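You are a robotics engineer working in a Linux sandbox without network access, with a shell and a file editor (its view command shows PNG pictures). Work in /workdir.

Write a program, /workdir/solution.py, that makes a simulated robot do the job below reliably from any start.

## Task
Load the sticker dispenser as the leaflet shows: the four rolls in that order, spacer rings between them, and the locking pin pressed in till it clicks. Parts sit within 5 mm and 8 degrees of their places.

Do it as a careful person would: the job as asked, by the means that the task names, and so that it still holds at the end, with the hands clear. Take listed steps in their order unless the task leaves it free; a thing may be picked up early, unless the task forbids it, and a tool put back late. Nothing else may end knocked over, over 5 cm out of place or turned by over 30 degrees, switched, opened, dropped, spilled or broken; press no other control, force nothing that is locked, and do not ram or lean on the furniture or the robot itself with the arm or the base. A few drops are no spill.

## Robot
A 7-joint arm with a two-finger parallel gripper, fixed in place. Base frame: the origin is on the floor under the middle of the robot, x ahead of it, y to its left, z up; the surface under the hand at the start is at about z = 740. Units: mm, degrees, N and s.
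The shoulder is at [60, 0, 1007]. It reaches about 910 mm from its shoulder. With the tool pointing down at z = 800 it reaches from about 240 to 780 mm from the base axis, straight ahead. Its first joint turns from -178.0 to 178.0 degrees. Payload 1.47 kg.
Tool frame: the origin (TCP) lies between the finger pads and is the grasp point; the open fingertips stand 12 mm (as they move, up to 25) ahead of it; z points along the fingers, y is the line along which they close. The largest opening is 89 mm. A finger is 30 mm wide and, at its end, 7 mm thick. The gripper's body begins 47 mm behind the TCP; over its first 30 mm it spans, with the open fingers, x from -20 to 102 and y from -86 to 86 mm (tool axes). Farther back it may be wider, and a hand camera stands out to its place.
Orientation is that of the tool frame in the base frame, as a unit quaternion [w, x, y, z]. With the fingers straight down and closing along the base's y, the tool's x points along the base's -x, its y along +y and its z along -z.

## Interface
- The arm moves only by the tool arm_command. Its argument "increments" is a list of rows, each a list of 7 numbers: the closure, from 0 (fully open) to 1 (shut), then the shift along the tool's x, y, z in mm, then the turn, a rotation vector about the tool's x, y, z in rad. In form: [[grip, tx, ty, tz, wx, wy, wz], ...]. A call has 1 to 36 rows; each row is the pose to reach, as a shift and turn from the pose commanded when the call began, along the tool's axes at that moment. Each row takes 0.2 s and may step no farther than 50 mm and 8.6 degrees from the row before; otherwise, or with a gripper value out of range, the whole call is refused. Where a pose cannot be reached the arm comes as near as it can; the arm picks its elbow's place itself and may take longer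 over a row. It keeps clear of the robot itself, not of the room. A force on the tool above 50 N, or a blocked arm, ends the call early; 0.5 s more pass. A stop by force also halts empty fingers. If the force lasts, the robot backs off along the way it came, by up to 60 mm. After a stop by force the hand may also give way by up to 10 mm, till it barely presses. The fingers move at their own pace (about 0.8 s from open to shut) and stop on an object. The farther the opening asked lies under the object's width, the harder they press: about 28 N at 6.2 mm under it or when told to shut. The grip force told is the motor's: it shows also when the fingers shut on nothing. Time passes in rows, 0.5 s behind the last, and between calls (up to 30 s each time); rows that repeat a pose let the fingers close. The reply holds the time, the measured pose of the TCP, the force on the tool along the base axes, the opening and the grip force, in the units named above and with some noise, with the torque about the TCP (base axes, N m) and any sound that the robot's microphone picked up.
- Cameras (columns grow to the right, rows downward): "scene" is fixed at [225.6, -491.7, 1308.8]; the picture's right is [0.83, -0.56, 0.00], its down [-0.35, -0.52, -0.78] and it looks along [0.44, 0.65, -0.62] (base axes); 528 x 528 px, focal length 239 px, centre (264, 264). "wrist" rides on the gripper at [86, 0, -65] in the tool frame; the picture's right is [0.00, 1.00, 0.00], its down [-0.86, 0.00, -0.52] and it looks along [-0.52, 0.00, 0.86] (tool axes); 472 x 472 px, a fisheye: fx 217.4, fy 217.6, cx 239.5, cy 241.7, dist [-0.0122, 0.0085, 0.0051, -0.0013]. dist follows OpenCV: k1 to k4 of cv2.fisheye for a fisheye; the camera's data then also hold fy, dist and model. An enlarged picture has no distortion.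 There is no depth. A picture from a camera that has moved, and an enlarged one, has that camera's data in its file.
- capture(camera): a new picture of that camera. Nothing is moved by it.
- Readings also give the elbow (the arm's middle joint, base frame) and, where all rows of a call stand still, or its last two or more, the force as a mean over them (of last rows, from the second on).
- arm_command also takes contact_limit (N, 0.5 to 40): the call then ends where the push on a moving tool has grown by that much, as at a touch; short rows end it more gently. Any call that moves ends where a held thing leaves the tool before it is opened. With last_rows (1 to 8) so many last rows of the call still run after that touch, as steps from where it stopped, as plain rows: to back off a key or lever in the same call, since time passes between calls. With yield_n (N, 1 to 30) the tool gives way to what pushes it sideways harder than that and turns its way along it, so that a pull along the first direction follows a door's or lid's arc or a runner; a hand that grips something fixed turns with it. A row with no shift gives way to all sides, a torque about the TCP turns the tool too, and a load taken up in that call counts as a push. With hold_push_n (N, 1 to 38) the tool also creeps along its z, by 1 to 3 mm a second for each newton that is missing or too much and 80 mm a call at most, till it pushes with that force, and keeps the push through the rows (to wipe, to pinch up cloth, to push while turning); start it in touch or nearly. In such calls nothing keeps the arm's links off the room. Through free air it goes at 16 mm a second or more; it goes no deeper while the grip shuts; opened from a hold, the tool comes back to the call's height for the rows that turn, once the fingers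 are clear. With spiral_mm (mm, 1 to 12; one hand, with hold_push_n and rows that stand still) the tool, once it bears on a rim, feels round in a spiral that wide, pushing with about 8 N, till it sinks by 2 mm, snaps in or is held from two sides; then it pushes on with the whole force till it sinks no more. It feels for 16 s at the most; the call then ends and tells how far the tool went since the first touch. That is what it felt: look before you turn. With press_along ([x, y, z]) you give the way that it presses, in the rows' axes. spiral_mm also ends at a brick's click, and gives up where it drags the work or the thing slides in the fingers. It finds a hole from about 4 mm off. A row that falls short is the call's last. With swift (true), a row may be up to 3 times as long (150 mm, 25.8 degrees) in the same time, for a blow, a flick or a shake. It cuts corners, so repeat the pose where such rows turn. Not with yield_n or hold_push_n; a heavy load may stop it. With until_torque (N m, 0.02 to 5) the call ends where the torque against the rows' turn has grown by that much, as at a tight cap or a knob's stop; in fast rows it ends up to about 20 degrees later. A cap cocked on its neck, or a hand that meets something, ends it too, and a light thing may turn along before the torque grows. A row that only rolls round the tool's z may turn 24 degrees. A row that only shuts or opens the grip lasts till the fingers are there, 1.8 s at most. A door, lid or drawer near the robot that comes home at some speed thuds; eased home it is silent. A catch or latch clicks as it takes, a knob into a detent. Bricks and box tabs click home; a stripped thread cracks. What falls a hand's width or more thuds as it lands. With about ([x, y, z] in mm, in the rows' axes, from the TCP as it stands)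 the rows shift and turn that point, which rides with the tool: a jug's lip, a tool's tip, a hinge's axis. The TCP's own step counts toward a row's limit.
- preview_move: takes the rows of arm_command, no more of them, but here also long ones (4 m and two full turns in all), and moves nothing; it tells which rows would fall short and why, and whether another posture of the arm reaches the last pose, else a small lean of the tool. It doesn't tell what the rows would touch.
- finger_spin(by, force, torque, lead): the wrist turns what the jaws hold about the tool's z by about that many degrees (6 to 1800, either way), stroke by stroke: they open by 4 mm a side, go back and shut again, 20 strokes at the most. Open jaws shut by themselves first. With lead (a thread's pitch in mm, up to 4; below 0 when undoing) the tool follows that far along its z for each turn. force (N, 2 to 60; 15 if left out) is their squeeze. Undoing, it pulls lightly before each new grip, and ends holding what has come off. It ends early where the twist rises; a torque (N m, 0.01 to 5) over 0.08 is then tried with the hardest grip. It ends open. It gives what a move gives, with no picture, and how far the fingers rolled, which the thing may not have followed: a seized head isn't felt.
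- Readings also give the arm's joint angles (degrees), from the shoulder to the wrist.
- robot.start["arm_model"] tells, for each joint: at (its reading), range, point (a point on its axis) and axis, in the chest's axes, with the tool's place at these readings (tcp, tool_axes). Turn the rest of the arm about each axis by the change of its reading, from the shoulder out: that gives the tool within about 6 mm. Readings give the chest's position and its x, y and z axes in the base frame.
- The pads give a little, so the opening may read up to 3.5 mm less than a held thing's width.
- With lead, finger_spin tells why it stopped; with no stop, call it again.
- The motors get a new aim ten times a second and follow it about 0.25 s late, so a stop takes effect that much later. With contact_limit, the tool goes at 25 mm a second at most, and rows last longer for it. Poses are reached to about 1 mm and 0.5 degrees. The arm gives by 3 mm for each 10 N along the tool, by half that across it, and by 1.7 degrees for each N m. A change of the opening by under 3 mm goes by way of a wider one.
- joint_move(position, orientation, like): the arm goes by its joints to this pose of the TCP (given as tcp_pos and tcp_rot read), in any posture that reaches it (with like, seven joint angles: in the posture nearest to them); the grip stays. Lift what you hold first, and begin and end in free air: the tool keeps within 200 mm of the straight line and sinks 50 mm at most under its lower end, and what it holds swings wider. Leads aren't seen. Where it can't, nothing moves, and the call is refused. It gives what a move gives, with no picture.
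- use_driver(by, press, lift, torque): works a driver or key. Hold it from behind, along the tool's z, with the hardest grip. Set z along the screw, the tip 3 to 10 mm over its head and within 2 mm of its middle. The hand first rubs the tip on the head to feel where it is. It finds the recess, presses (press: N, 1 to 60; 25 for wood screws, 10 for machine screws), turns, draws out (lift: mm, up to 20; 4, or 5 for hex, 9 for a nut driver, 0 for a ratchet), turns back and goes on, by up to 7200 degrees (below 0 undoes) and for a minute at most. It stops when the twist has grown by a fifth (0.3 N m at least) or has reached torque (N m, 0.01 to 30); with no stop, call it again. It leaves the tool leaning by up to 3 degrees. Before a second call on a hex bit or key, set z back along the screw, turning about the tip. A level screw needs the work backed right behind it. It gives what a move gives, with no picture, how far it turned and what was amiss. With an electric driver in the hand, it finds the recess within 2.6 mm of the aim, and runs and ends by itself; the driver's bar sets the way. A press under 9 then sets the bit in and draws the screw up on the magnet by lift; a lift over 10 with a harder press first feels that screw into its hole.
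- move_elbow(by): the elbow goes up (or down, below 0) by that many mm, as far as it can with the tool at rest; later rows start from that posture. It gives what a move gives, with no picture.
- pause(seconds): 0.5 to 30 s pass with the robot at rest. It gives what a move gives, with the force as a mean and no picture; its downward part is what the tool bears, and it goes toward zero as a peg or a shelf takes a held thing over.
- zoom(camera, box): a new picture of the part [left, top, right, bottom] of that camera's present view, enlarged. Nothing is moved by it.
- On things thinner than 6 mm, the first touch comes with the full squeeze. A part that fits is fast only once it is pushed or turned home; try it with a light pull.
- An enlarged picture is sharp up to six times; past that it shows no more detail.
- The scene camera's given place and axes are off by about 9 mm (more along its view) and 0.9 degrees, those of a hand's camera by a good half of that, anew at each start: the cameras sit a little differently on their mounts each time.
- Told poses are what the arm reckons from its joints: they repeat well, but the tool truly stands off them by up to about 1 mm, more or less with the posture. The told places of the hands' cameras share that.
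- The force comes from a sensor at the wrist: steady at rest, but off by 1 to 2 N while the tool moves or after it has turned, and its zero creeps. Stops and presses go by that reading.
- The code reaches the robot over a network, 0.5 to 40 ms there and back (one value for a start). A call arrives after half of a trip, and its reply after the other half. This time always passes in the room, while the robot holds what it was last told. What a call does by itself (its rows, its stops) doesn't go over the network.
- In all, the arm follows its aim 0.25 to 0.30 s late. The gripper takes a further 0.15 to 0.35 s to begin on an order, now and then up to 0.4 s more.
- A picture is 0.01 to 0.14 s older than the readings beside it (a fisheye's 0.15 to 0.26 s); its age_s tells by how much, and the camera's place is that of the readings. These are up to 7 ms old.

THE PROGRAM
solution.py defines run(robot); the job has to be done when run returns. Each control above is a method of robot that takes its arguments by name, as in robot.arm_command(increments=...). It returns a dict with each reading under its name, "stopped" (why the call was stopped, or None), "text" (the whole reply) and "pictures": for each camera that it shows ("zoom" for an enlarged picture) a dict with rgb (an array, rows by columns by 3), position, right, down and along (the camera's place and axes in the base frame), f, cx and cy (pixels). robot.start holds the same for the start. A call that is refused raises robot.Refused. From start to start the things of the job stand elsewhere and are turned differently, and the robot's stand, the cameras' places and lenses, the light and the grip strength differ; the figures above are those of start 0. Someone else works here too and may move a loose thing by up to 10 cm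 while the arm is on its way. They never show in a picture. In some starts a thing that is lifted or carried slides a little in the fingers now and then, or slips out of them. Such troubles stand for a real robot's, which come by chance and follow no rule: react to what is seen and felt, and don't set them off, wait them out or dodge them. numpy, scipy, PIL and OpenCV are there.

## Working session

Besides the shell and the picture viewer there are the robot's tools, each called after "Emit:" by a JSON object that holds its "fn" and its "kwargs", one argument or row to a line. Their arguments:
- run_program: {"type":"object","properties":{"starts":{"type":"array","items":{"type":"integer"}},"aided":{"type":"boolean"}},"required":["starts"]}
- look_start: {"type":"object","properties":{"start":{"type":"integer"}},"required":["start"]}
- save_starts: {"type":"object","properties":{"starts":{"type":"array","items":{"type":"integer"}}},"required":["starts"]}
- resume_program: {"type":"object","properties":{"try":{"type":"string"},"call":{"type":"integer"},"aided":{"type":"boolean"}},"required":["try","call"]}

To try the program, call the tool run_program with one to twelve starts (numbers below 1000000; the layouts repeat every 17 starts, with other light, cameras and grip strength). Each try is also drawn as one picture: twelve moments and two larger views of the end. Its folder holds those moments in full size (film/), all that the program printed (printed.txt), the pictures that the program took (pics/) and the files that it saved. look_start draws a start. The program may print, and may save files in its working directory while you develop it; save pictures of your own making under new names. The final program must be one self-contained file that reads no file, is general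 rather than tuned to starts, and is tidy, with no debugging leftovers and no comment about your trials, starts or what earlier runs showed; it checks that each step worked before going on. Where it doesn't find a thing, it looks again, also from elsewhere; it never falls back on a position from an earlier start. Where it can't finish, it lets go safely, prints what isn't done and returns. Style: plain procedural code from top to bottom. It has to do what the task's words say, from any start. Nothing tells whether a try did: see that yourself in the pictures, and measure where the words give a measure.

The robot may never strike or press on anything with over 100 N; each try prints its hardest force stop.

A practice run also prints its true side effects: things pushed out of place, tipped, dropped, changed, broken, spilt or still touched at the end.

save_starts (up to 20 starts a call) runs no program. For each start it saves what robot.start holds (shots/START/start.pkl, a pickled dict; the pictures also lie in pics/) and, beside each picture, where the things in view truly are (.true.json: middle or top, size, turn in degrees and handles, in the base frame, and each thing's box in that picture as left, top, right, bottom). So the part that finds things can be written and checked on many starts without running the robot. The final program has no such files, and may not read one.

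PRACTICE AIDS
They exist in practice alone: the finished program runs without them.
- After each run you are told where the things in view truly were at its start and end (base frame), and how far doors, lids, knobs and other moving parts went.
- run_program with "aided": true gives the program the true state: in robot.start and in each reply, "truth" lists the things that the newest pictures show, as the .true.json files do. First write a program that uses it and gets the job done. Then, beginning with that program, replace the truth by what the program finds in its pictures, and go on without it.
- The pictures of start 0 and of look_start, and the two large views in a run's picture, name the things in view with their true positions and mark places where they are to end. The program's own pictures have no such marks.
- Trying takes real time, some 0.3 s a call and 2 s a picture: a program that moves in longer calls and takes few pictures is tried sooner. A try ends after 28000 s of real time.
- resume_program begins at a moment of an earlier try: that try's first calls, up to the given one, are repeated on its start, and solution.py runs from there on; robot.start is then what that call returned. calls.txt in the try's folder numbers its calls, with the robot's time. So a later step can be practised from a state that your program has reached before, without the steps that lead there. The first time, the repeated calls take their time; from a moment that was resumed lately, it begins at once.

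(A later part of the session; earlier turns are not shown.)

View /tmp/m_scene1.png

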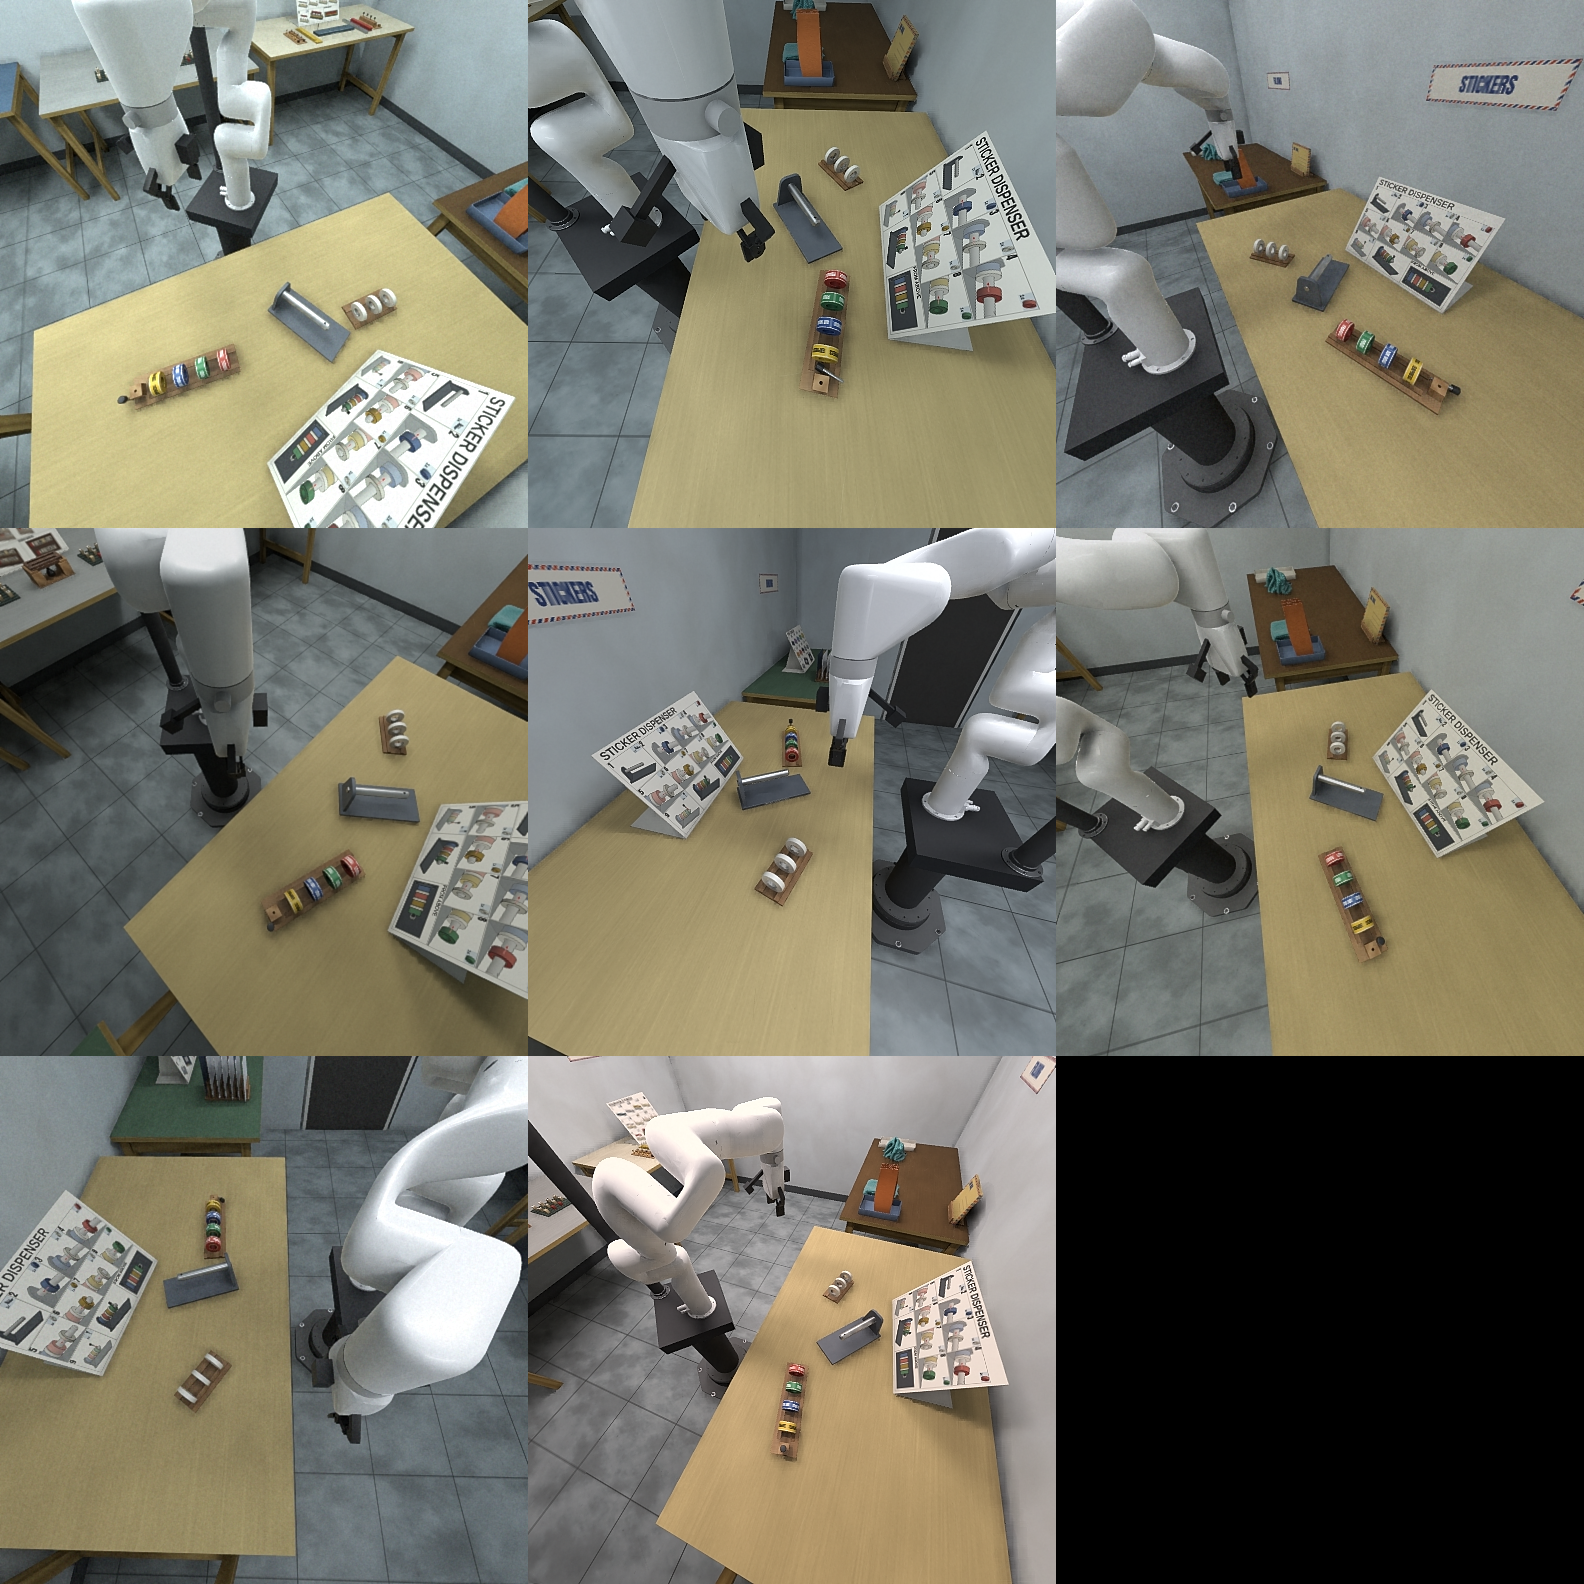

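```bash
cd /workdir; ls runs/003_start0 runs/003_start0/pics; cat runs/003_start0/calls.txt; cat > dev/mont.py <<'EOF'
import sys
from PIL import Image, ImageDraw
out=sys.argv[1]; cols=int(sys.argv[2]); sz=int(sys.argv[3]); fs=sys.argv[4:]
M=Image.new('RGB',(cols*sz,((len(fs)+cols-1)//cols)*sz))
for i,f in enumerate(fs):
    im=Image.open(f).convert('RGB'); im.thumbnail((sz,sz),Image.LANCZOS) if max(im.size)>sz else None
    if max(im.size)<sz: im=im.resize((sz*im.size[0]//max(im.size),sz*im.size[1]//max(im.size)),Image.BICUBIC)
    ImageDraw.Draw(im).text((3,3),'/'.join(f.split('/')[-3:]).replace('/pics',''),fill=(255,0,255))
    M.paste(im,((i%cols)*sz,(i//cols)*sz))
M.save(out)
EOF
python3 dev/mont.py /tmp/a.png 2 600 runs/003_start0/pics/*zoom*.png
```

```text
runs/003_start0:
calls.txt
film
film.png
pics
printed.txt
solution.py

runs/003_start0/pics:
000_scene.json
000_scene.png
000_wrist.json
000_wrist.png
001_zoom.json
001_zoom.png
002_zoom.json
002_zoom.png
003_zoom.json
003_zoom.png
004_zoom.json
004_zoom.png
1 0.0 s zoom
2 0.1 s zoom
3 0.1 s zoom
4 0.1 s zoom
5 0.9 s arm_command
```

View /tmp/a.png

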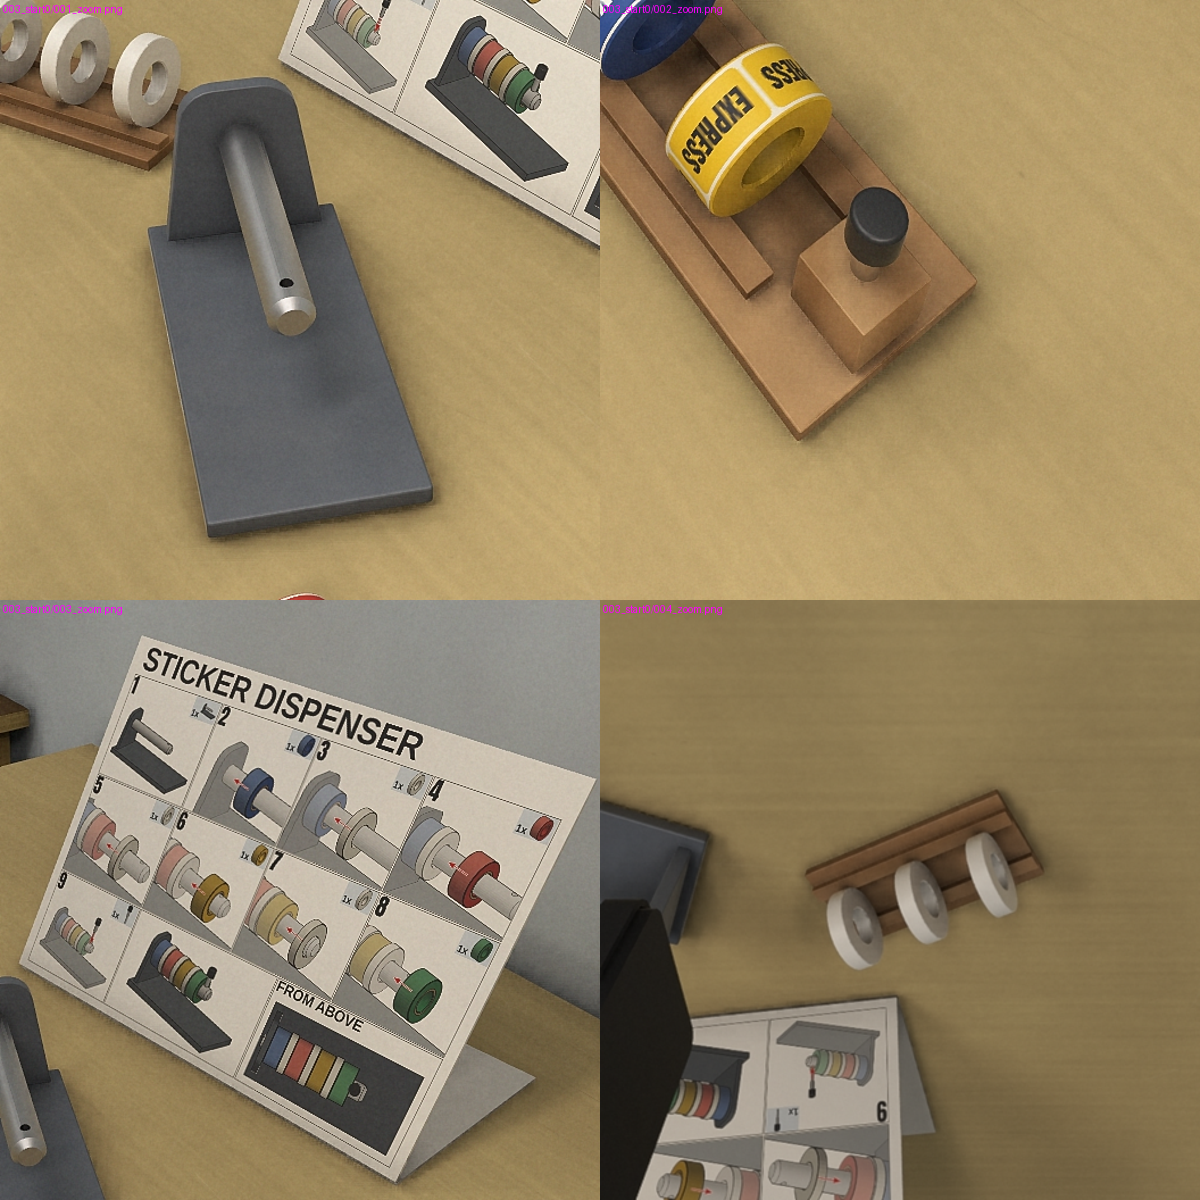

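```bash
cd /workdir; cat > solution.py <<'EOF'
import numpy as np
def proj(p, X):
    d=np.array(X,float)-p['position']
    x,y,z=d@p['right'],d@p['down'],d@p['along']
    return p['cx']+p['f']*x/z, p['cy']+p['f']*y/z
def run(robot):
    s=robot.start
    p=s['pictures']['scene']
    T={t['name']:t for t in s['truth']}
    y=np.array(T['yellow sticker roll']['centre']); b=np.array(T['blue sticker roll']['centre'])
    u,v=proj(p,y+(y-b)*0.8)
    box=[int(u-44),int(v-44),int(u+44),int(v+44)]
    r=robot.zoom(camera='scene',box=box)
    print([ (t['centre'],t['yaw'],t['tilt']) for t in r['truth'] if 'pin' in t['name']])
    robot.pause(seconds=5)
    r=robot.zoom(camera='scene',box=box)
    print([ (t['centre'],t['yaw'],t['tilt']) for t in r['truth'] if 'pin' in t['name']])
EOF
```

```text
(no output)
```

Emit:
{"fn": "run_program", "kwargs": {
  "starts": [1,3,7,9,10,11,12,14,15,18,20,24],
  "aided": true
}}

```text
start 1: the program ran to its end; ended at 6 s after 3 calls; force stops 0; side effects: none; picture: runs/004_start1/film.png
truly, at the start (base frame, mm): sticker dispenser middle [502.0, -436.0, 794.0], turned -146.0 degrees; blue sticker roll middle [153.0, -535.0, 775.0], turned 144.0 degrees; spacer ring middle [522.0, -185.0, 777.0], turned -59.0 degrees; red sticker roll middle [224.0, -438.0, 775.0], turned 144.0 degrees; spacer ring middle [475.0, -213.0, 777.0], turned -59.0 degrees; yellow sticker roll middle [118.0, -583.0, 775.0], turned 144.0 degrees; spacer ring middle [427.0, -241.0, 777.0], turned -59.0 degrees; green sticker roll middle [189.0, -486.0, 775.0], turned 144.0 degrees; locking pin middle [80.0, -602.0, 758.0], turned -77.0 degrees; spacer cradle middle [475.0, -213.0, 747.0], turned -149.0 degrees
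truly, at the end (base frame, mm): sticker dispenser middle [502.0, -436.0, 794.0], turned -146.0 degrees; blue sticker roll middle [153.0, -535.0, 775.0], turned 144.0 degrees; spacer ring middle [522.0, -185.0, 777.0], turned -59.0 degrees; red sticker roll middle [224.0, -438.0, 775.0], turned 144.0 degrees; spacer ring middle [475.0, -213.0, 777.0], turned -59.0 degrees; yellow sticker roll middle [118.0, -583.0, 775.0], turned 144.0 degrees; spacer ring middle [427.0, -241.0, 777.0], turned -59.0 degrees; green sticker roll middle [189.0, -486.0, 775.0], turned 144.0 degrees; locking pin middle [80.0, -602.0, 758.0], turned -77.0 degrees; spacer cradle middle [475.0, -213.0, 747.0], turned -149.0 degrees
[([80.0, -602.0, 758.0], -77.0, 93)]
[([80.0, -602.0, 758.0], -77.0, 93)]

start 3: the program ran to its end; ended at 6 s after 3 calls; force stops 0; side effects: none; picture: runs/004_start3/film.png
truly, at the start (base frame, mm): sticker dispenser middle [566.0, -8.0, 794.0], turned -23.0 degrees; blue sticker roll middle [574.0, -297.0, 775.0], turned 177.0 degrees; spacer ring middle [687.0, 342.0, 777.0], turned -40.0 degrees; red sticker roll middle [581.0, -177.0, 775.0], turned 177.0 degrees; spacer ring middle [652.0, 300.0, 777.0], turned -40.0 degrees; yellow sticker roll middle [571.0, -357.0, 775.0], turned 177.0 degrees; spacer ring middle [617.0, 258.0, 777.0], turned -40.0 degrees; green sticker roll middle [578.0, -237.0, 775.0], turned 177.0 degrees; locking pin middle [551.0, -438.0, 771.0], turned -35.0 degrees
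truly, at the end (base frame, mm): sticker dispenser middle [566.0, -8.0, 794.0], turned -23.0 degrees; blue sticker roll middle [574.0, -297.0, 775.0], turned 177.0 degrees; spacer ring middle [687.0, 342.0, 777.0], turned -40.0 degrees; red sticker roll middle [581.0, -177.0, 775.0], turned 177.0 degrees; spacer ring middle [652.0, 300.0, 777.0], turned -40.0 degrees; yellow sticker roll middle [571.0, -357.0, 775.0], turned 177.0 degrees; spacer ring middle [617.0, 258.0, 777.0], turned -40.0 degrees; green sticker roll middle [578.0, -237.0, 775.0], turned 177.0 degrees; locking pin middle [551.0, -438.0, 771.0], turned -35.0 degrees
[([551.0, -438.0, 771.0], -35.0, 0)]
[([551.0, -438.0, 771.0], -35.0, 0)]

start 7: the program ran to its end; ended at 6 s after 3 calls; force stops 0; side effects: none; picture: runs/004_start7/film.png
truly, at the start (base frame, mm): sticker dispenser middle [647.0, 130.0, 794.0], turned -111.0 degrees; blue sticker roll middle [538.0, -185.0, 775.0], turned -162.0 degrees; spacer ring middle [630.0, 456.0, 777.0], turned -28.0 degrees; red sticker roll middle [500.0, -71.0, 775.0], turned -162.0 degrees; spacer ring middle [605.0, 407.0, 777.0], turned -28.0 degrees; yellow sticker roll middle [557.0, -242.0, 775.0], turned -162.0 degrees; spacer ring middle [579.0, 358.0, 777.0], turned -28.0 degrees; green sticker roll middle [519.0, -128.0, 775.0], turned -162.0 degrees; roll cradle middle [535.0, -175.0, 759.0], turned -72.0 degrees
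truly, at the end (base frame, mm): sticker dispenser middle [647.0, 130.0, 794.0], turned -111.0 degrees; blue sticker roll middle [538.0, -185.0, 775.0], turned -162.0 degrees; spacer ring middle [630.0, 456.0, 777.0], turned -28.0 degrees; red sticker roll middle [500.0, -71.0, 775.0], turned -162.0 degrees; spacer ring middle [605.0, 407.0, 777.0], turned -28.0 degrees; yellow sticker roll middle [557.0, -242.0, 775.0], turned -162.0 degrees; spacer ring middle [579.0, 358.0, 777.0], turned -28.0 degrees; green sticker roll middle [519.0, -128.0, 775.0], turned -162.0 degrees; locking pin middle [599.0, -282.0, 760.0], turned -133.0 degrees; roll cradle middle [535.0, -175.0, 759.0], turned -72.0 degrees
[([599.0, -282.0, 760.0], -133.0, 82)]
[([599.0, -282.0, 760.0], -133.0, 82)]

start 9: the program ran to its end; ended at 6 s after 3 calls; force stops 0; side effects: none; picture: runs/004_start9/film.png
truly, at the start (base frame, mm): sticker dispenser middle [464.0, -415.0, 794.0], turned -20.0 degrees; blue sticker roll middle [174.0, -681.0, 775.0], turned 128.0 degrees; spacer ring middle [680.0, -266.0, 777.0], turned -46.0 degrees; red sticker roll middle [268.0, -607.0, 775.0], turned 128.0 degrees; spacer ring middle [640.0, -304.0, 777.0], turned -46.0 degrees; yellow sticker roll middle [127.0, -719.0, 775.0], turned 128.0 degrees; spacer ring middle [600.0, -342.0, 777.0], turned -46.0 degrees; green sticker roll middle [221.0, -644.0, 775.0], turned 128.0 degrees; locking pin middle [71.0, -778.0, 771.0], turned -109.0 degrees
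truly, at the end (base frame, mm): sticker dispenser middle [464.0, -415.0, 794.0], turned -20.0 degrees; blue sticker roll middle [174.0, -681.0, 775.0], turned 128.0 degrees; spacer ring middle [680.0, -266.0, 777.0], turned -46.0 degrees; red sticker roll middle [268.0, -607.0, 775.0], turned 128.0 degrees; spacer ring middle [640.0, -304.0, 777.0], turned -46.0 degrees; yellow sticker roll middle [127.0, -719.0, 775.0], turned 128.0 degrees; spacer ring middle [600.0, -342.0, 777.0], turned -46.0 degrees; green sticker roll middle [221.0, -644.0, 775.0], turned 128.0 degrees; locking pin middle [71.0, -778.0, 771.0], turned -109.0 degrees
[([71.0, -778.0, 771.0], -109.0, 0)]
[([71.0, -778.0, 771.0], -109.0, 0)]

start 10: the program ran to its end; ended at 6 s after 3 calls; force stops 0; side effects: none; picture: runs/004_start10/film.png
truly, at the start (base frame, mm): sticker dispenser middle [407.0, -355.0, 794.0], turned -108.0 degrees; blue sticker roll middle [219.0, -606.0, 775.0], turned 123.0 degrees; spacer ring middle [682.0, -218.0, 777.0], turned -13.0 degrees; red sticker roll middle [319.0, -541.0, 775.0], turned 123.0 degrees; spacer ring middle [670.0, -271.0, 777.0], turned -13.0 degrees; yellow sticker roll middle [168.0, -639.0, 775.0], turned 123.0 degrees; spacer ring middle [657.0, -325.0, 777.0], turned -13.0 degrees; green sticker roll middle [269.0, -573.0, 775.0], turned 123.0 degrees; locking pin middle [149.0, -672.0, 758.0], turned -167.0 degrees; roll cradle middle [227.0, -600.0, 759.0], turned -147.0 degrees
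truly, at the end (base frame, mm): sticker dispenser middle [407.0, -355.0, 794.0], turned -108.0 degrees; blue sticker roll middle [219.0, -606.0, 775.0], turned 123.0 degrees; spacer ring middle [682.0, -218.0, 777.0], turned -13.0 degrees; red sticker roll middle [319.0, -541.0, 775.0], turned 123.0 degrees; spacer ring middle [670.0, -271.0, 777.0], turned -13.0 degrees; yellow sticker roll middle [168.0, -639.0, 775.0], turned 123.0 degrees; spacer ring middle [657.0, -325.0, 777.0], turned -13.0 degrees; green sticker roll middle [269.0, -573.0, 775.0], turned 123.0 degrees; locking pin middle [149.0, -672.0, 758.0], turned -167.0 degrees; roll cradle middle [227.0, -600.0, 759.0], turned -147.0 degrees
[([149.0, -672.0, 758.0], -167.0, 93)]
[([149.0, -672.0, 758.0], -167.0, 93)]

start 11: the program ran to its end; ended at 6 s after 3 calls; force stops 0; side effects: none; picture: runs/004_start11/film.png
truly, at the start (base frame, mm): sticker dispenser middle [532.0, 9.0, 794.0], turned 34.0 degrees; blue sticker roll middle [510.0, -318.0, 775.0], turned -159.0 degrees; spacer ring middle [409.0, 283.0, 777.0], turned 36.0 degrees; red sticker roll middle [466.0, -207.0, 775.0], turned -159.0 degrees; spacer ring middle [442.0, 239.0, 777.0], turned 36.0 degrees; yellow sticker roll middle [532.0, -374.0, 775.0], turned -159.0 degrees; spacer ring middle [474.0, 195.0, 777.0], turned 36.0 degrees; green sticker roll middle [488.0, -263.0, 775.0], turned -159.0 degrees; locking pin middle [579.0, -428.0, 754.0], turned 35.0 degrees; spacer cradle middle [442.0, 239.0, 747.0], turned -54.0 degrees
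truly, at the end (base frame, mm): sticker dispenser middle [532.0, 9.0, 794.0], turned 34.0 degrees; blue sticker roll middle [510.0, -318.0, 775.0], turned -159.0 degrees; spacer ring middle [409.0, 283.0, 777.0], turned 36.0 degrees; red sticker roll middle [466.0, -207.0, 775.0], turned -159.0 degrees; spacer ring middle [442.0, 239.0, 777.0], turned 36.0 degrees; yellow sticker roll middle [532.0, -374.0, 775.0], turned -159.0 degrees; spacer ring middle [474.0, 195.0, 777.0], turned 36.0 degrees; green sticker roll middle [488.0, -263.0, 775.0], turned -159.0 degrees; locking pin middle [579.0, -428.0, 754.0], turned 35.0 degrees; spacer cradle middle [442.0, 239.0, 747.0], turned -54.0 degrees
[([579.0, -428.0, 754.0], 35.0, 101)]
[([579.0, -428.0, 754.0], 35.0, 101)]

start 12: the program ran to its end; ended at 6 s after 3 calls; force stops 0; side effects: none; picture: runs/004_start12/film.png
truly, at the start (base frame, mm): sticker dispenser middle [580.0, -381.0, 794.0], turned -8.0 degrees; blue sticker roll middle [340.0, -625.0, 775.0], turned 116.0 degrees; spacer ring middle [705.0, -71.0, 777.0], turned -9.0 degrees; red sticker roll middle [448.0, -573.0, 775.0], turned 116.0 degrees; spacer ring middle [697.0, -126.0, 777.0], turned -9.0 degrees; yellow sticker roll middle [286.0, -651.0, 775.0], turned 116.0 degrees; spacer ring middle [688.0, -180.0, 777.0], turned -9.0 degrees; green sticker roll middle [394.0, -599.0, 775.0], turned 116.0 degrees; locking pin middle [224.0, -705.0, 771.0], turned 14.0 degrees; roll cradle middle [349.0, -620.0, 759.0], turned -154.0 degrees
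truly, at the end (base frame, mm): sticker dispenser middle [580.0, -381.0, 794.0], turned -8.0 degrees; blue sticker roll middle [340.0, -625.0, 775.0], turned 116.0 degrees; spacer ring middle [705.0, -71.0, 777.0], turned -9.0 degrees; red sticker roll middle [448.0, -573.0, 775.0], turned 116.0 degrees; spacer ring middle [697.0, -126.0, 777.0], turned -9.0 degrees; yellow sticker roll middle [286.0, -651.0, 775.0], turned 116.0 degrees; spacer ring middle [688.0, -180.0, 777.0], turned -9.0 degrees; green sticker roll middle [394.0, -599.0, 775.0], turned 116.0 degrees; locking pin middle [224.0, -705.0, 771.0], turned 14.0 degrees; roll cradle middle [349.0, -620.0, 759.0], turned -154.0 degrees
[([224.0, -705.0, 771.0], 14.0, 0)]
[([224.0, -705.0, 771.0], 14.0, 0)]

start 14: the program ran to its end; ended at 6 s after 3 calls; force stops 0; side effects: none; picture: runs/004_start14/film.png
truly, at the start (base frame, mm): sticker dispenser middle [441.0, -497.0, 794.0], turned -79.0 degrees; blue sticker roll middle [152.0, -672.0, 775.0], turned 144.0 degrees; spacer ring middle [688.0, -321.0, 777.0], turned -62.0 degrees; red sticker roll middle [223.0, -576.0, 775.0], turned 144.0 degrees; spacer ring middle [640.0, -347.0, 777.0], turned -62.0 degrees; yellow sticker roll middle [117.0, -721.0, 775.0], turned 144.0 degrees; spacer ring middle [591.0, -373.0, 777.0], turned -62.0 degrees; green sticker roll middle [188.0, -624.0, 775.0], turned 144.0 degrees; locking pin middle [105.0, -768.0, 782.0], turned -108.0 degrees
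truly, at the end (base frame, mm): sticker dispenser middle [441.0, -497.0, 794.0], turned -79.0 degrees; blue sticker roll middle [152.0, -672.0, 775.0], turned 144.0 degrees; spacer ring middle [688.0, -321.0, 777.0], turned -62.0 degrees; red sticker roll middle [223.0, -576.0, 775.0], turned 144.0 degrees; spacer ring middle [640.0, -347.0, 777.0], turned -62.0 degrees; yellow sticker roll middle [117.0, -721.0, 775.0], turned 144.0 degrees; spacer ring middle [591.0, -373.0, 777.0], turned -62.0 degrees; green sticker roll middle [188.0, -624.0, 775.0], turned 144.0 degrees; locking pin middle [105.0, -768.0, 782.0], turned -108.0 degrees
[([105.0, -768.0, 782.0], -108.0, 3)]
[([105.0, -768.0, 782.0], -108.0, 3)]

start 15: the program ran to its end; ended at 6 s after 3 calls; force stops 0; side effects: none; picture: runs/004_start15/film.png
truly, at the start (base frame, mm): sticker dispenser middle [628.0, 51.0, 794.0], turned 18.0 degrees; blue sticker roll middle [609.0, -221.0, 775.0], turned -174.0 degrees; spacer ring middle [612.0, 413.0, 777.0], turned -34.0 degrees; red sticker roll middle [597.0, -101.0, 775.0], turned -174.0 degrees; spacer ring middle [581.0, 368.0, 777.0], turned -34.0 degrees; yellow sticker roll middle [615.0, -280.0, 775.0], turned -174.0 degrees; spacer ring middle [550.0, 322.0, 777.0], turned -34.0 degrees; green sticker roll middle [603.0, -161.0, 775.0], turned -174.0 degrees; locking pin middle [603.0, -362.0, 752.0], turned -145.0 degrees; spacer cradle middle [581.0, 368.0, 747.0], turned -124.0 degrees
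truly, at the end (base frame, mm): sticker dispenser middle [628.0, 51.0, 794.0], turned 18.0 degrees; blue sticker roll middle [609.0, -221.0, 775.0], turned -174.0 degrees; spacer ring middle [612.0, 413.0, 777.0], turned -34.0 degrees; red sticker roll middle [597.0, -101.0, 775.0], turned -174.0 degrees; spacer ring middle [581.0, 368.0, 777.0], turned -34.0 degrees; yellow sticker roll middle [615.0, -280.0, 775.0], turned -174.0 degrees; spacer ring middle [550.0, 322.0, 777.0], turned -34.0 degrees; green sticker roll middle [603.0, -161.0, 775.0], turned -174.0 degrees; locking pin middle [603.0, -362.0, 752.0], turned -145.0 degrees; spacer cradle middle [581.0, 368.0, 747.0], turned -124.0 degrees
[([603.0, -362.0, 752.0], -145.0, 72)]
[([603.0, -362.0, 752.0], -145.0, 72)]

start 18: the program ran to its end; ended at 6 s after 3 calls; force stops 0; side effects: none; picture: runs/004_start18/film.png
truly, at the start (base frame, mm): sticker dispenser middle [502.0, -436.0, 794.0], turned -146.0 degrees; blue sticker roll middle [153.0, -535.0, 775.0], turned 144.0 degrees; spacer ring middle [522.0, -185.0, 777.0], turned -59.0 degrees; red sticker roll middle [224.0, -438.0, 775.0], turned 144.0 degrees; spacer ring middle [475.0, -213.0, 777.0], turned -59.0 degrees; yellow sticker roll middle [118.0, -583.0, 775.0], turned 144.0 degrees; spacer ring middle [427.0, -241.0, 777.0], turned -59.0 degrees; green sticker roll middle [189.0, -486.0, 775.0], turned 144.0 degrees; locking pin middle [80.0, -602.0, 758.0], turned -77.0 degrees; spacer cradle middle [475.0, -213.0, 747.0], turned -149.0 degrees
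truly, at the end (base frame, mm): sticker dispenser middle [502.0, -436.0, 794.0], turned -146.0 degrees; blue sticker roll middle [153.0, -535.0, 775.0], turned 144.0 degrees; spacer ring middle [522.0, -185.0, 777.0], turned -59.0 degrees; red sticker roll middle [224.0, -438.0, 775.0], turned 144.0 degrees; spacer ring middle [475.0, -213.0, 777.0], turned -59.0 degrees; yellow sticker roll middle [118.0, -583.0, 775.0], turned 144.0 degrees; spacer ring middle [427.0, -241.0, 777.0], turned -59.0 degrees; green sticker roll middle [189.0, -486.0, 775.0], turned 144.0 degrees; locking pin middle [80.0, -602.0, 758.0], turned -77.0 degrees; spacer cradle middle [475.0, -213.0, 747.0], turned -149.0 degrees
[([80.0, -602.0, 758.0], -77.0, 93)]
[([80.0, -602.0, 758.0], -77.0, 93)]

start 20: the program ran to its end; ended at 6 s after 3 calls; force stops 0; side effects: none; picture: runs/004_start20/film.png
truly, at the start (base frame, mm): sticker dispenser middle [566.0, -8.0, 794.0], turned -23.0 degrees; blue sticker roll middle [574.0, -296.0, 775.0], turned 177.0 degrees; spacer ring middle [687.0, 343.0, 777.0], turned -40.0 degrees; red sticker roll middle [581.0, -177.0, 775.0], turned 177.0 degrees; spacer ring middle [652.0, 300.0, 777.0], turned -40.0 degrees; yellow sticker roll middle [571.0, -356.0, 775.0], turned 177.0 degrees; spacer ring middle [617.0, 258.0, 777.0], turned -40.0 degrees; green sticker roll middle [578.0, -237.0, 775.0], turned 177.0 degrees; locking pin middle [552.0, -437.0, 771.0], turned -35.0 degrees; roll cradle middle [574.0, -286.0, 759.0], turned -93.0 degrees
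truly, at the end (base frame, mm): sticker dispenser middle [566.0, -8.0, 794.0], turned -23.0 degrees; blue sticker roll middle [574.0, -296.0, 775.0], turned 177.0 degrees; spacer ring middle [687.0, 343.0, 777.0], turned -40.0 degrees; red sticker roll middle [581.0, -177.0, 775.0], turned 177.0 degrees; spacer ring middle [652.0, 300.0, 777.0], turned -40.0 degrees; yellow sticker roll middle [571.0, -356.0, 775.0], turned 177.0 degrees; spacer ring middle [617.0, 258.0, 777.0], turned -40.0 degrees; green sticker roll middle [578.0, -237.0, 775.0], turned 177.0 degrees; locking pin middle [552.0, -437.0, 771.0], turned -35.0 degrees; roll cradle middle [574.0, -286.0, 759.0], turned -93.0 degrees
[([552.0, -437.0, 771.0], -35.0, 0)]
[([552.0, -437.0, 771.0], -35.0, 0)]

start 24: the program ran to its end; ended at 6 s after 3 calls; force stops 0; side effects: none; picture: runs/004_start24/film.png
truly, at the start (base frame, mm): sticker dispenser middle [647.0, 129.0, 794.0], turned -111.0 degrees; blue sticker roll middle [538.0, -185.0, 775.0], turned -162.0 degrees; spacer ring middle [631.0, 455.0, 777.0], turned -28.0 degrees; red sticker roll middle [500.0, -71.0, 775.0], turned -162.0 degrees; spacer ring middle [605.0, 407.0, 777.0], turned -28.0 degrees; yellow sticker roll middle [557.0, -242.0, 775.0], turned -162.0 degrees; spacer ring middle [579.0, 358.0, 777.0], turned -28.0 degrees; green sticker roll middle [519.0, -128.0, 775.0], turned -162.0 degrees; locking pin middle [599.0, -282.0, 760.0], turned -133.0 degrees; roll cradle middle [535.0, -176.0, 759.0], turned -72.0 degrees
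truly, at the end (base frame, mm): sticker dispenser middle [647.0, 129.0, 794.0], turned -111.0 degrees; blue sticker roll middle [538.0, -185.0, 775.0], turned -162.0 degrees; spacer ring middle [631.0, 455.0, 777.0], turned -28.0 degrees; red sticker roll middle [500.0, -71.0, 775.0], turned -162.0 degrees; spacer ring middle [605.0, 407.0, 777.0], turned -28.0 degrees; yellow sticker roll middle [557.0, -242.0, 775.0], turned -162.0 degrees; spacer ring middle [579.0, 358.0, 777.0], turned -28.0 degrees; green sticker roll middle [519.0, -128.0, 775.0], turned -162.0 degrees; locking pin middle [599.0, -282.0, 760.0], turned -133.0 degrees; roll cradle middle [535.0, -176.0, 759.0], turned -72.0 degrees
[([599.0, -282.0, 760.0], -133.0, 82)]
[([599.0, -282.0, 760.0], -133.0, 82)]
```

```bash
cd /workdir; python3 dev/mont.py /tmp/a.png 3 500 $(for s in 1 3 7 9 10 11 12 14 15; do echo runs/004_start$s/pics/002_zoom.png; done)
```

```text
Traceback (most recent call last):
  File "/workdir/dev/mont.py", line 6, in <module>
    im=Image.open(f).convert('RGB'); im.thumbnail((sz,sz),Image.LANCZOS) if max(im.size)>sz else None
       ~~~~~~~~~~^^^
FileNotFoundError: [Errno 2] No such file or directory: 'runs/004_start1/pics/002_zoom.png'
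```

View /tmp/a.png

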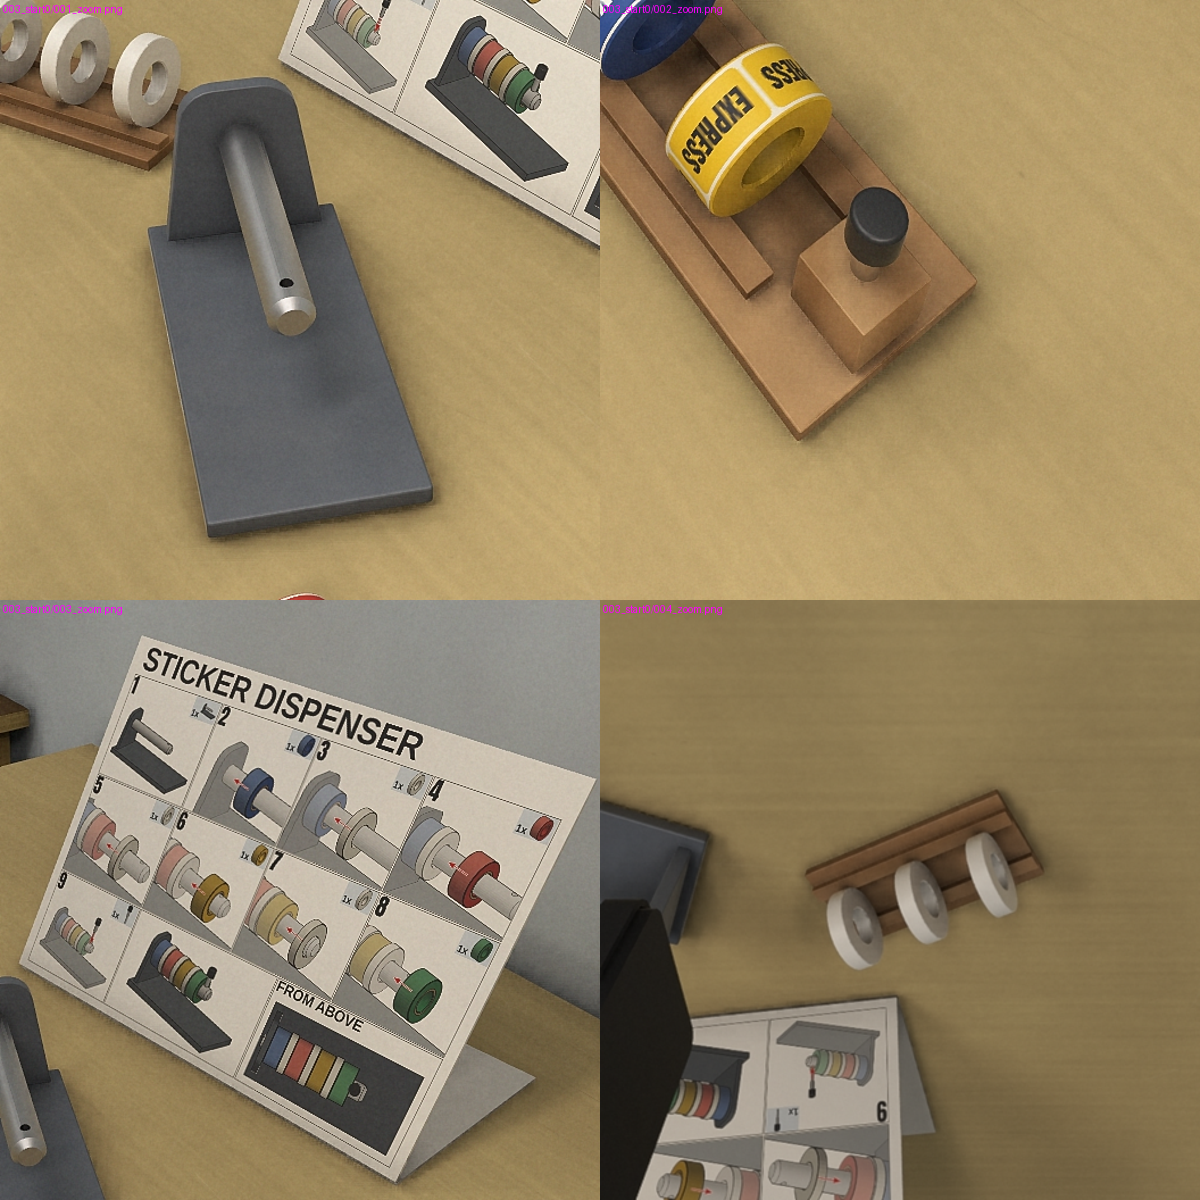

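```bash
cd /workdir; ls runs/004_start1/pics; python3 dev/mont.py /tmp/a.png 3 450 $(for s in 1 3 7 9 10 11 12 14 15; do ls runs/004_start$s/pics/*_zoom.png | tail -1; done)
```

```text
000_scene.json
000_scene.png
000_wrist.json
000_wrist.png
001_zoom.json
001_zoom.png
004_zoom.json
004_zoom.png
```

View /tmp/a.png

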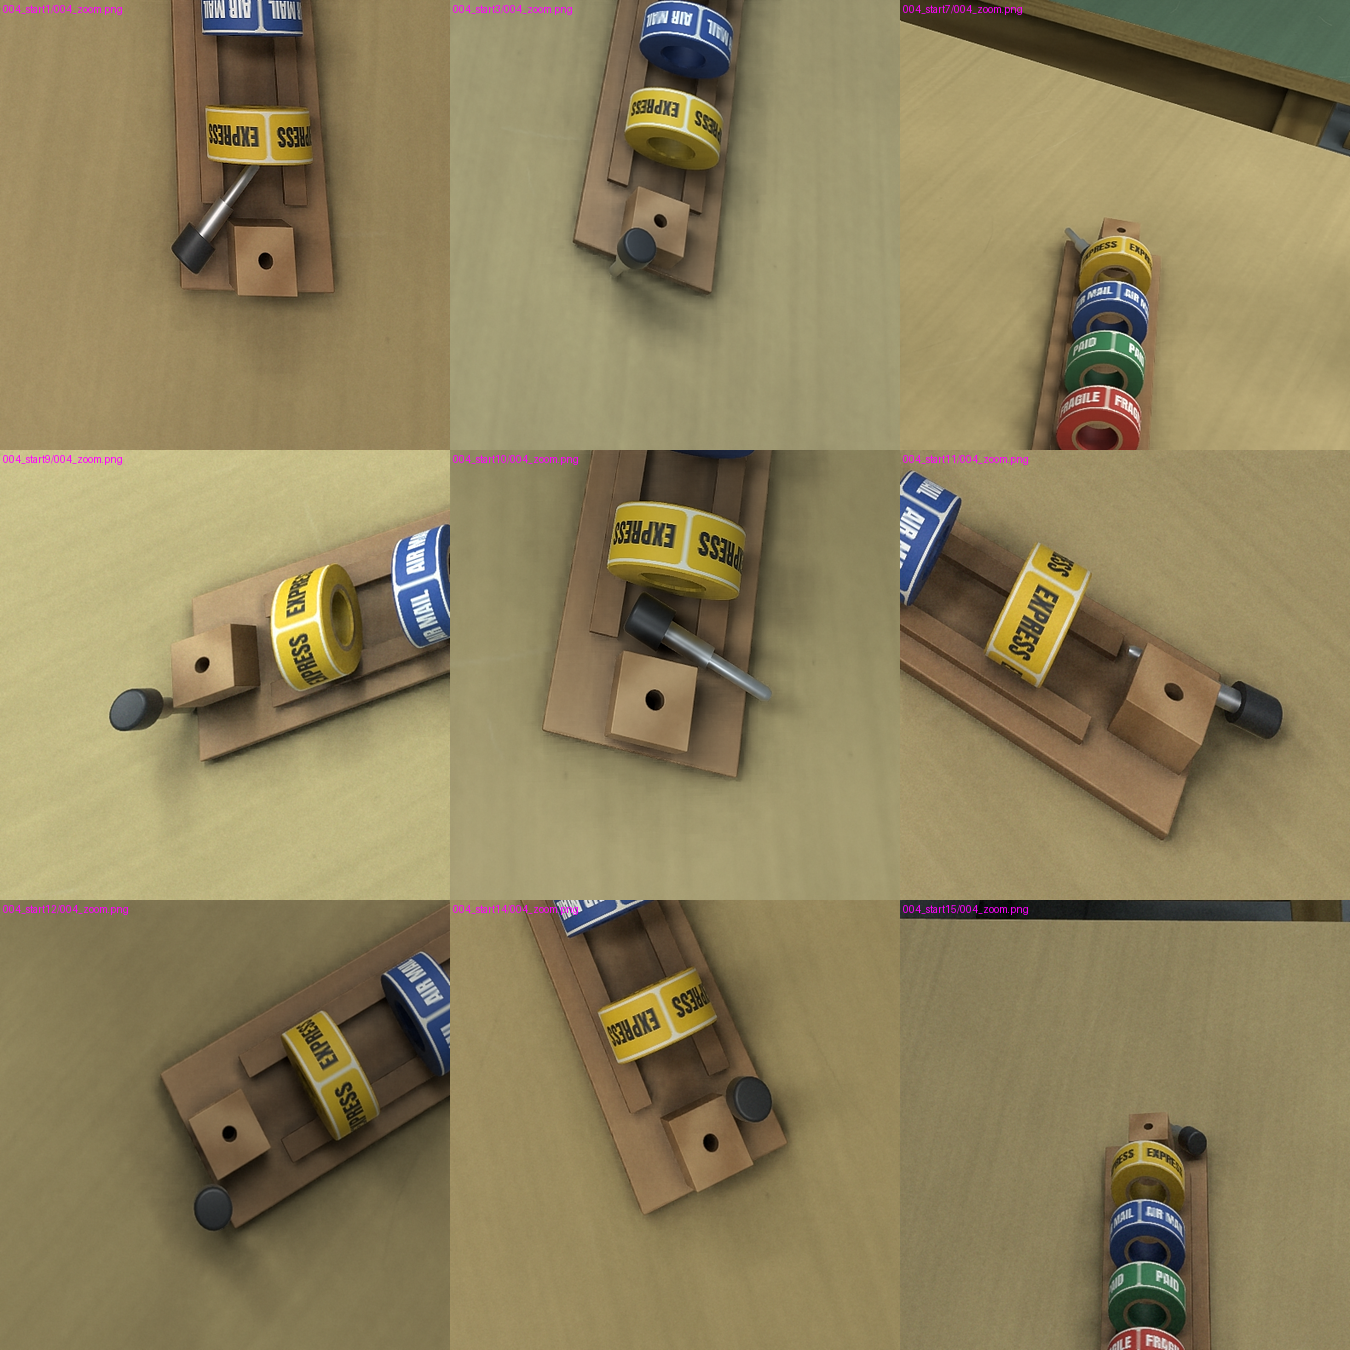

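```bash
cd /workdir
cat > dev/lib0.py <<'EOF'
import pickle
import numpy as np
from scipy.spatial.transform import Rotation as Rot
S={}
LOG=[]
def note(r):
    S['r']=r; S['p']=np.array(r['tcp_pos'],float); q=r['tcp_rot']
    S['R']=Rot.from_quat([q[1],q[2],q[3],q[0]]).as_matrix()
    return r
def down(yaw,tilt=0):
    x=np.array([np.cos(np.radians(yaw)),np.sin(np.radians(yaw)),0]); z=np.array([0,0,-1.]); y=np.cross(z,x)
    return np.column_stack([x,y,z])@Rot.from_euler('y',tilt,degrees=True).as_matrix()
def move(robot,p,R,grip=None,step=40,**kw):
    if grip is not None: S['g']=grip
    d=S['R'].T@(np.array(p)-S['p']); w=Rot.from_matrix(S['R'].T@R).as_rotvec()
    n=int(max(1,np.ceil(np.linalg.norm(d)/step),np.ceil(np.degrees(np.linalg.norm(w))/8)))
    rows=[[S['g'],*(d*k/n),*(w*k/n)] for k in range(1,n+1)]
    if 'contact_limit' not in kw: rows.append(rows[-1])
    r=note(robot.arm_command(increments=[list(map(float,x)) for x in rows],**kw))
    print('move',np.round(p,1),'->',r['tcp_pos'],'rot err %.2f'%np.degrees(Rot.from_matrix(S['R'].T@R).magnitude()),r['stopped'],r['wrist_force'],r['grip_width'],r['grip_force'],r['joint angles'])
    return r
def jmove(robot,p,R,like=None):
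    q=Rot.from_matrix(R).as_quat()
    if like is None:
        a=np.degrees(np.arctan2(p[1],p[0]-60)); yaw=np.degrees(np.arctan2(R[1,0],R[0,0]))
        like=[a,10,0,90,0,80,(a-yaw+180)%360-180]
    r=note(robot.joint_move(position=list(map(float,p)),orientation=[float(q[3]),*map(float,q[:3])],like=list(map(float,like))))
    print('jmove',np.round(p,1),'->',r['tcp_pos'],'rot err %.2f'%np.degrees(Rot.from_matrix(S['R'].T@R).magnitude()),r['stopped'],r['joint angles'],r['time'])
    return r
def fish(c,X):
    d=np.array(X,float)-c['position']; x,y,z=d@c['right'],d@c['down'],d@c['along']
    r=np.hypot(x,y); t=np.arctan2(r,z); k=c['dist']; td=t*(1+k[0]*t**2+k[1]*t**4+k[2]*t**6+k[3]*t**8)
    return c['cx']+c['f']*td*x/r, c['cy']+c['fy']*td*y/r
def wcam():
    c=dict(S['c0'])
    for k in('right','down','along'): c[k]=S['R']@S['R0'].T@c[k]
    c['position']=S['p']+S['R']@S['R0'].T@(c['position']-S['p0'])
    return c
def look(robot,X,rad,tag=''):
    c=wcam(); u,v=fish(c,X); h=max(40,c['f']*np.arctan(rad/np.linalg.norm(np.array(X)-c['position'])))
    h=min(h,235); u=np.clip(u,h,472-h); v=np.clip(v,h,472-h)
    r=note(robot.zoom(camera='wrist',box=[int(u-h),int(v-h),int(u+h),int(v+h)]))
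    LOG.append((tag,r)); return r
def cap(robot,cam='wrist',tag=''):
    r=note(robot.capture(camera=cam)); LOG.append((tag,r)); return r
def begin(robot):
    note(robot.start); S['g']=0; S['c0']=robot.start['pictures']['wrist']; S['R0']=S['R']; S['p0']=S['p']
    LOG.append(('start',robot.start))
def save(): pickle.dump(LOG,open('log.pkl','wb'))
def truth(robot,name): return [t for t in robot.start['truth'] if name in t['name']]
def unit(yaw): return np.array([np.cos(np.radians(yaw)),np.sin(np.radians(yaw)),0])
EOF
cat dev/lib0.py > solution.py; cat >> solution.py <<'EOF'
def run(robot):
    begin(robot)
    D=truth(robot,'dispenser')[0]; c=np.array(D['centre']); yaw=D['yaw']
    for k,dy in enumerate((0,60,120,180,240)):
        y=yaw+dy
        R=down(y); p=c+unit(y)*50; p[2]=960
        (jmove if k==0 else move)(robot,p,R)
        cap(robot,tag='disp'); look(robot,c,140,'disp'); look(robot,c+unit(yaw)*45+[0,0,25],30,'tip'); look(robot,c-unit(yaw)*100+[0,0,10],70,'upright')
    b=np.array(truth(robot,'yellow')[0]['centre']); yaw=truth(robot,'yellow')[0]['yaw']+90
    for k,dy in enumerate((0,90,180)):
        y=yaw+dy
        R=down(y); p=b+unit(yaw)*20+unit(y)*20; p[2]=900
        (jmove if k==0 else move)(robot,p,R)
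        cap(robot,tag='roll'); look(robot,b+unit(yaw)*30,70,'roll');look(robot,b+unit(yaw)*57,35,'pin')
    b=np.mean([t['centre'] for t in truth(robot,'ring')],0); yaw=truth(robot,'ring')[0]['yaw']-90
    move(robot,S['p']+[0,0,80],S['R'])
    for k,dy in enumerate((0,90)):
        y=yaw+dy
        R=down(y); p=b+unit(y)*20; p[2]=920
        (jmove if k==0 else move)(robot,p,R)
        cap(robot,tag='ring'); look(robot,b,90,'ring')
    for g in (0.2,0.35,0.5,0.65,0.8,1.0):
        r=move(robot,S['p'],S['R'],grip=g); robot.pause(seconds=1); cap(robot,tag='grip')
        print(g,S['r']['grip_width'])
    save()
EOF
```

```text
(no output)
```

Emit:
{"fn": "run_program", "kwargs": {
  "starts": [0],
  "aided": true
}}

```text
start 0: the program crashed; ended at 5 s after 2 calls; force stops 0; side effects: none; picture: runs/005_start0/film.png
truly, at the start (base frame, mm): sticker dispenser middle [555.0, 69.0, 794.0], turned -112.0 degrees; blue sticker roll middle [442.0, -248.0, 775.0], turned -180.0 degrees; spacer ring middle [559.0, 404.0, 777.0], turned 27.0 degrees; red sticker roll middle [441.0, -128.0, 775.0], turned -180.0 degrees; spacer ring middle [584.0, 355.0, 777.0], turned 27.0 degrees; yellow sticker roll middle [443.0, -308.0, 775.0], turned -180.0 degrees; spacer ring middle [609.0, 306.0, 777.0], turned 27.0 degrees; green sticker roll middle [442.0, -188.0, 775.0], turned -180.0 degrees; locking pin middle [443.0, -365.0, 782.0], turned -90.0 degrees
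truly, at the end (base frame, mm): sticker dispenser middle [555.0, 69.0, 794.0], turned -112.0 degrees; blue sticker roll middle [442.0, -248.0, 775.0], turned -180.0 degrees; spacer ring middle [559.0, 404.0, 777.0], turned 27.0 degrees; red sticker roll middle [441.0, -128.0, 775.0], turned -180.0 degrees; spacer ring middle [584.0, 355.0, 777.0], turned 27.0 degrees; yellow sticker roll middle [443.0, -308.0, 775.0], turned -180.0 degrees; spacer ring middle [609.0, 306.0, 777.0], turned 27.0 degrees; green sticker roll middle [442.0, -188.0, 775.0], turned -180.0 degrees; locking pin middle [443.0, -365.0, 782.0], turned -90.0 degrees; leaflet middle [843.0, 135.0, 873.0], turned -82.0 degrees; roll cradle middle [442.0, -238.0, 759.0], turned -90.0 degrees; spacer cradle middle [584.0, 355.0, 747.0], turned -63.0 degrees
jmove [536.3  22.6 960. ] -> [536.1, 22.2, 959.9] rot err 0.26 None [23.2, 1.9, -20.9, 116.0, 1.1, 62.2, 113.9] 5.4
Traceback (most recent call last):
  File "solution.py", line 59, in run
    cap(robot,tag='disp'); look(robot,c,140,'disp'); look(robot,c+unit(yaw)*45+[0,0,25],30,'tip'); look(robot,c-unit(yaw)*100+[0,0,10],70,'upright')
    ~~~^^^^^^^^^^^^^^^^^^
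  File "solution.py", line 45, in cap
    r=note(robot.capture(camera=cam)); LOG.append((tag,r)); return r
  File "solution.py", line 7, in note
    S['r']=r; S['p']=np.array(r['tcp_pos'],float); q=r['tcp_rot']
                              ~^^^^^^^^^^^
KeyError: 'tcp_pos'
```

```bash
cd /workdir; sed -i 's/^def note(r):/def note(r):\n    if "tcp_pos" not in r:\n        r["pose"]=(S["p"],S["R"]); r["last"]={k:v for k,v in S["r"].items() if k!="pictures"}; return r/' dev/lib0.py solution.py
```

```text
(no output)
```

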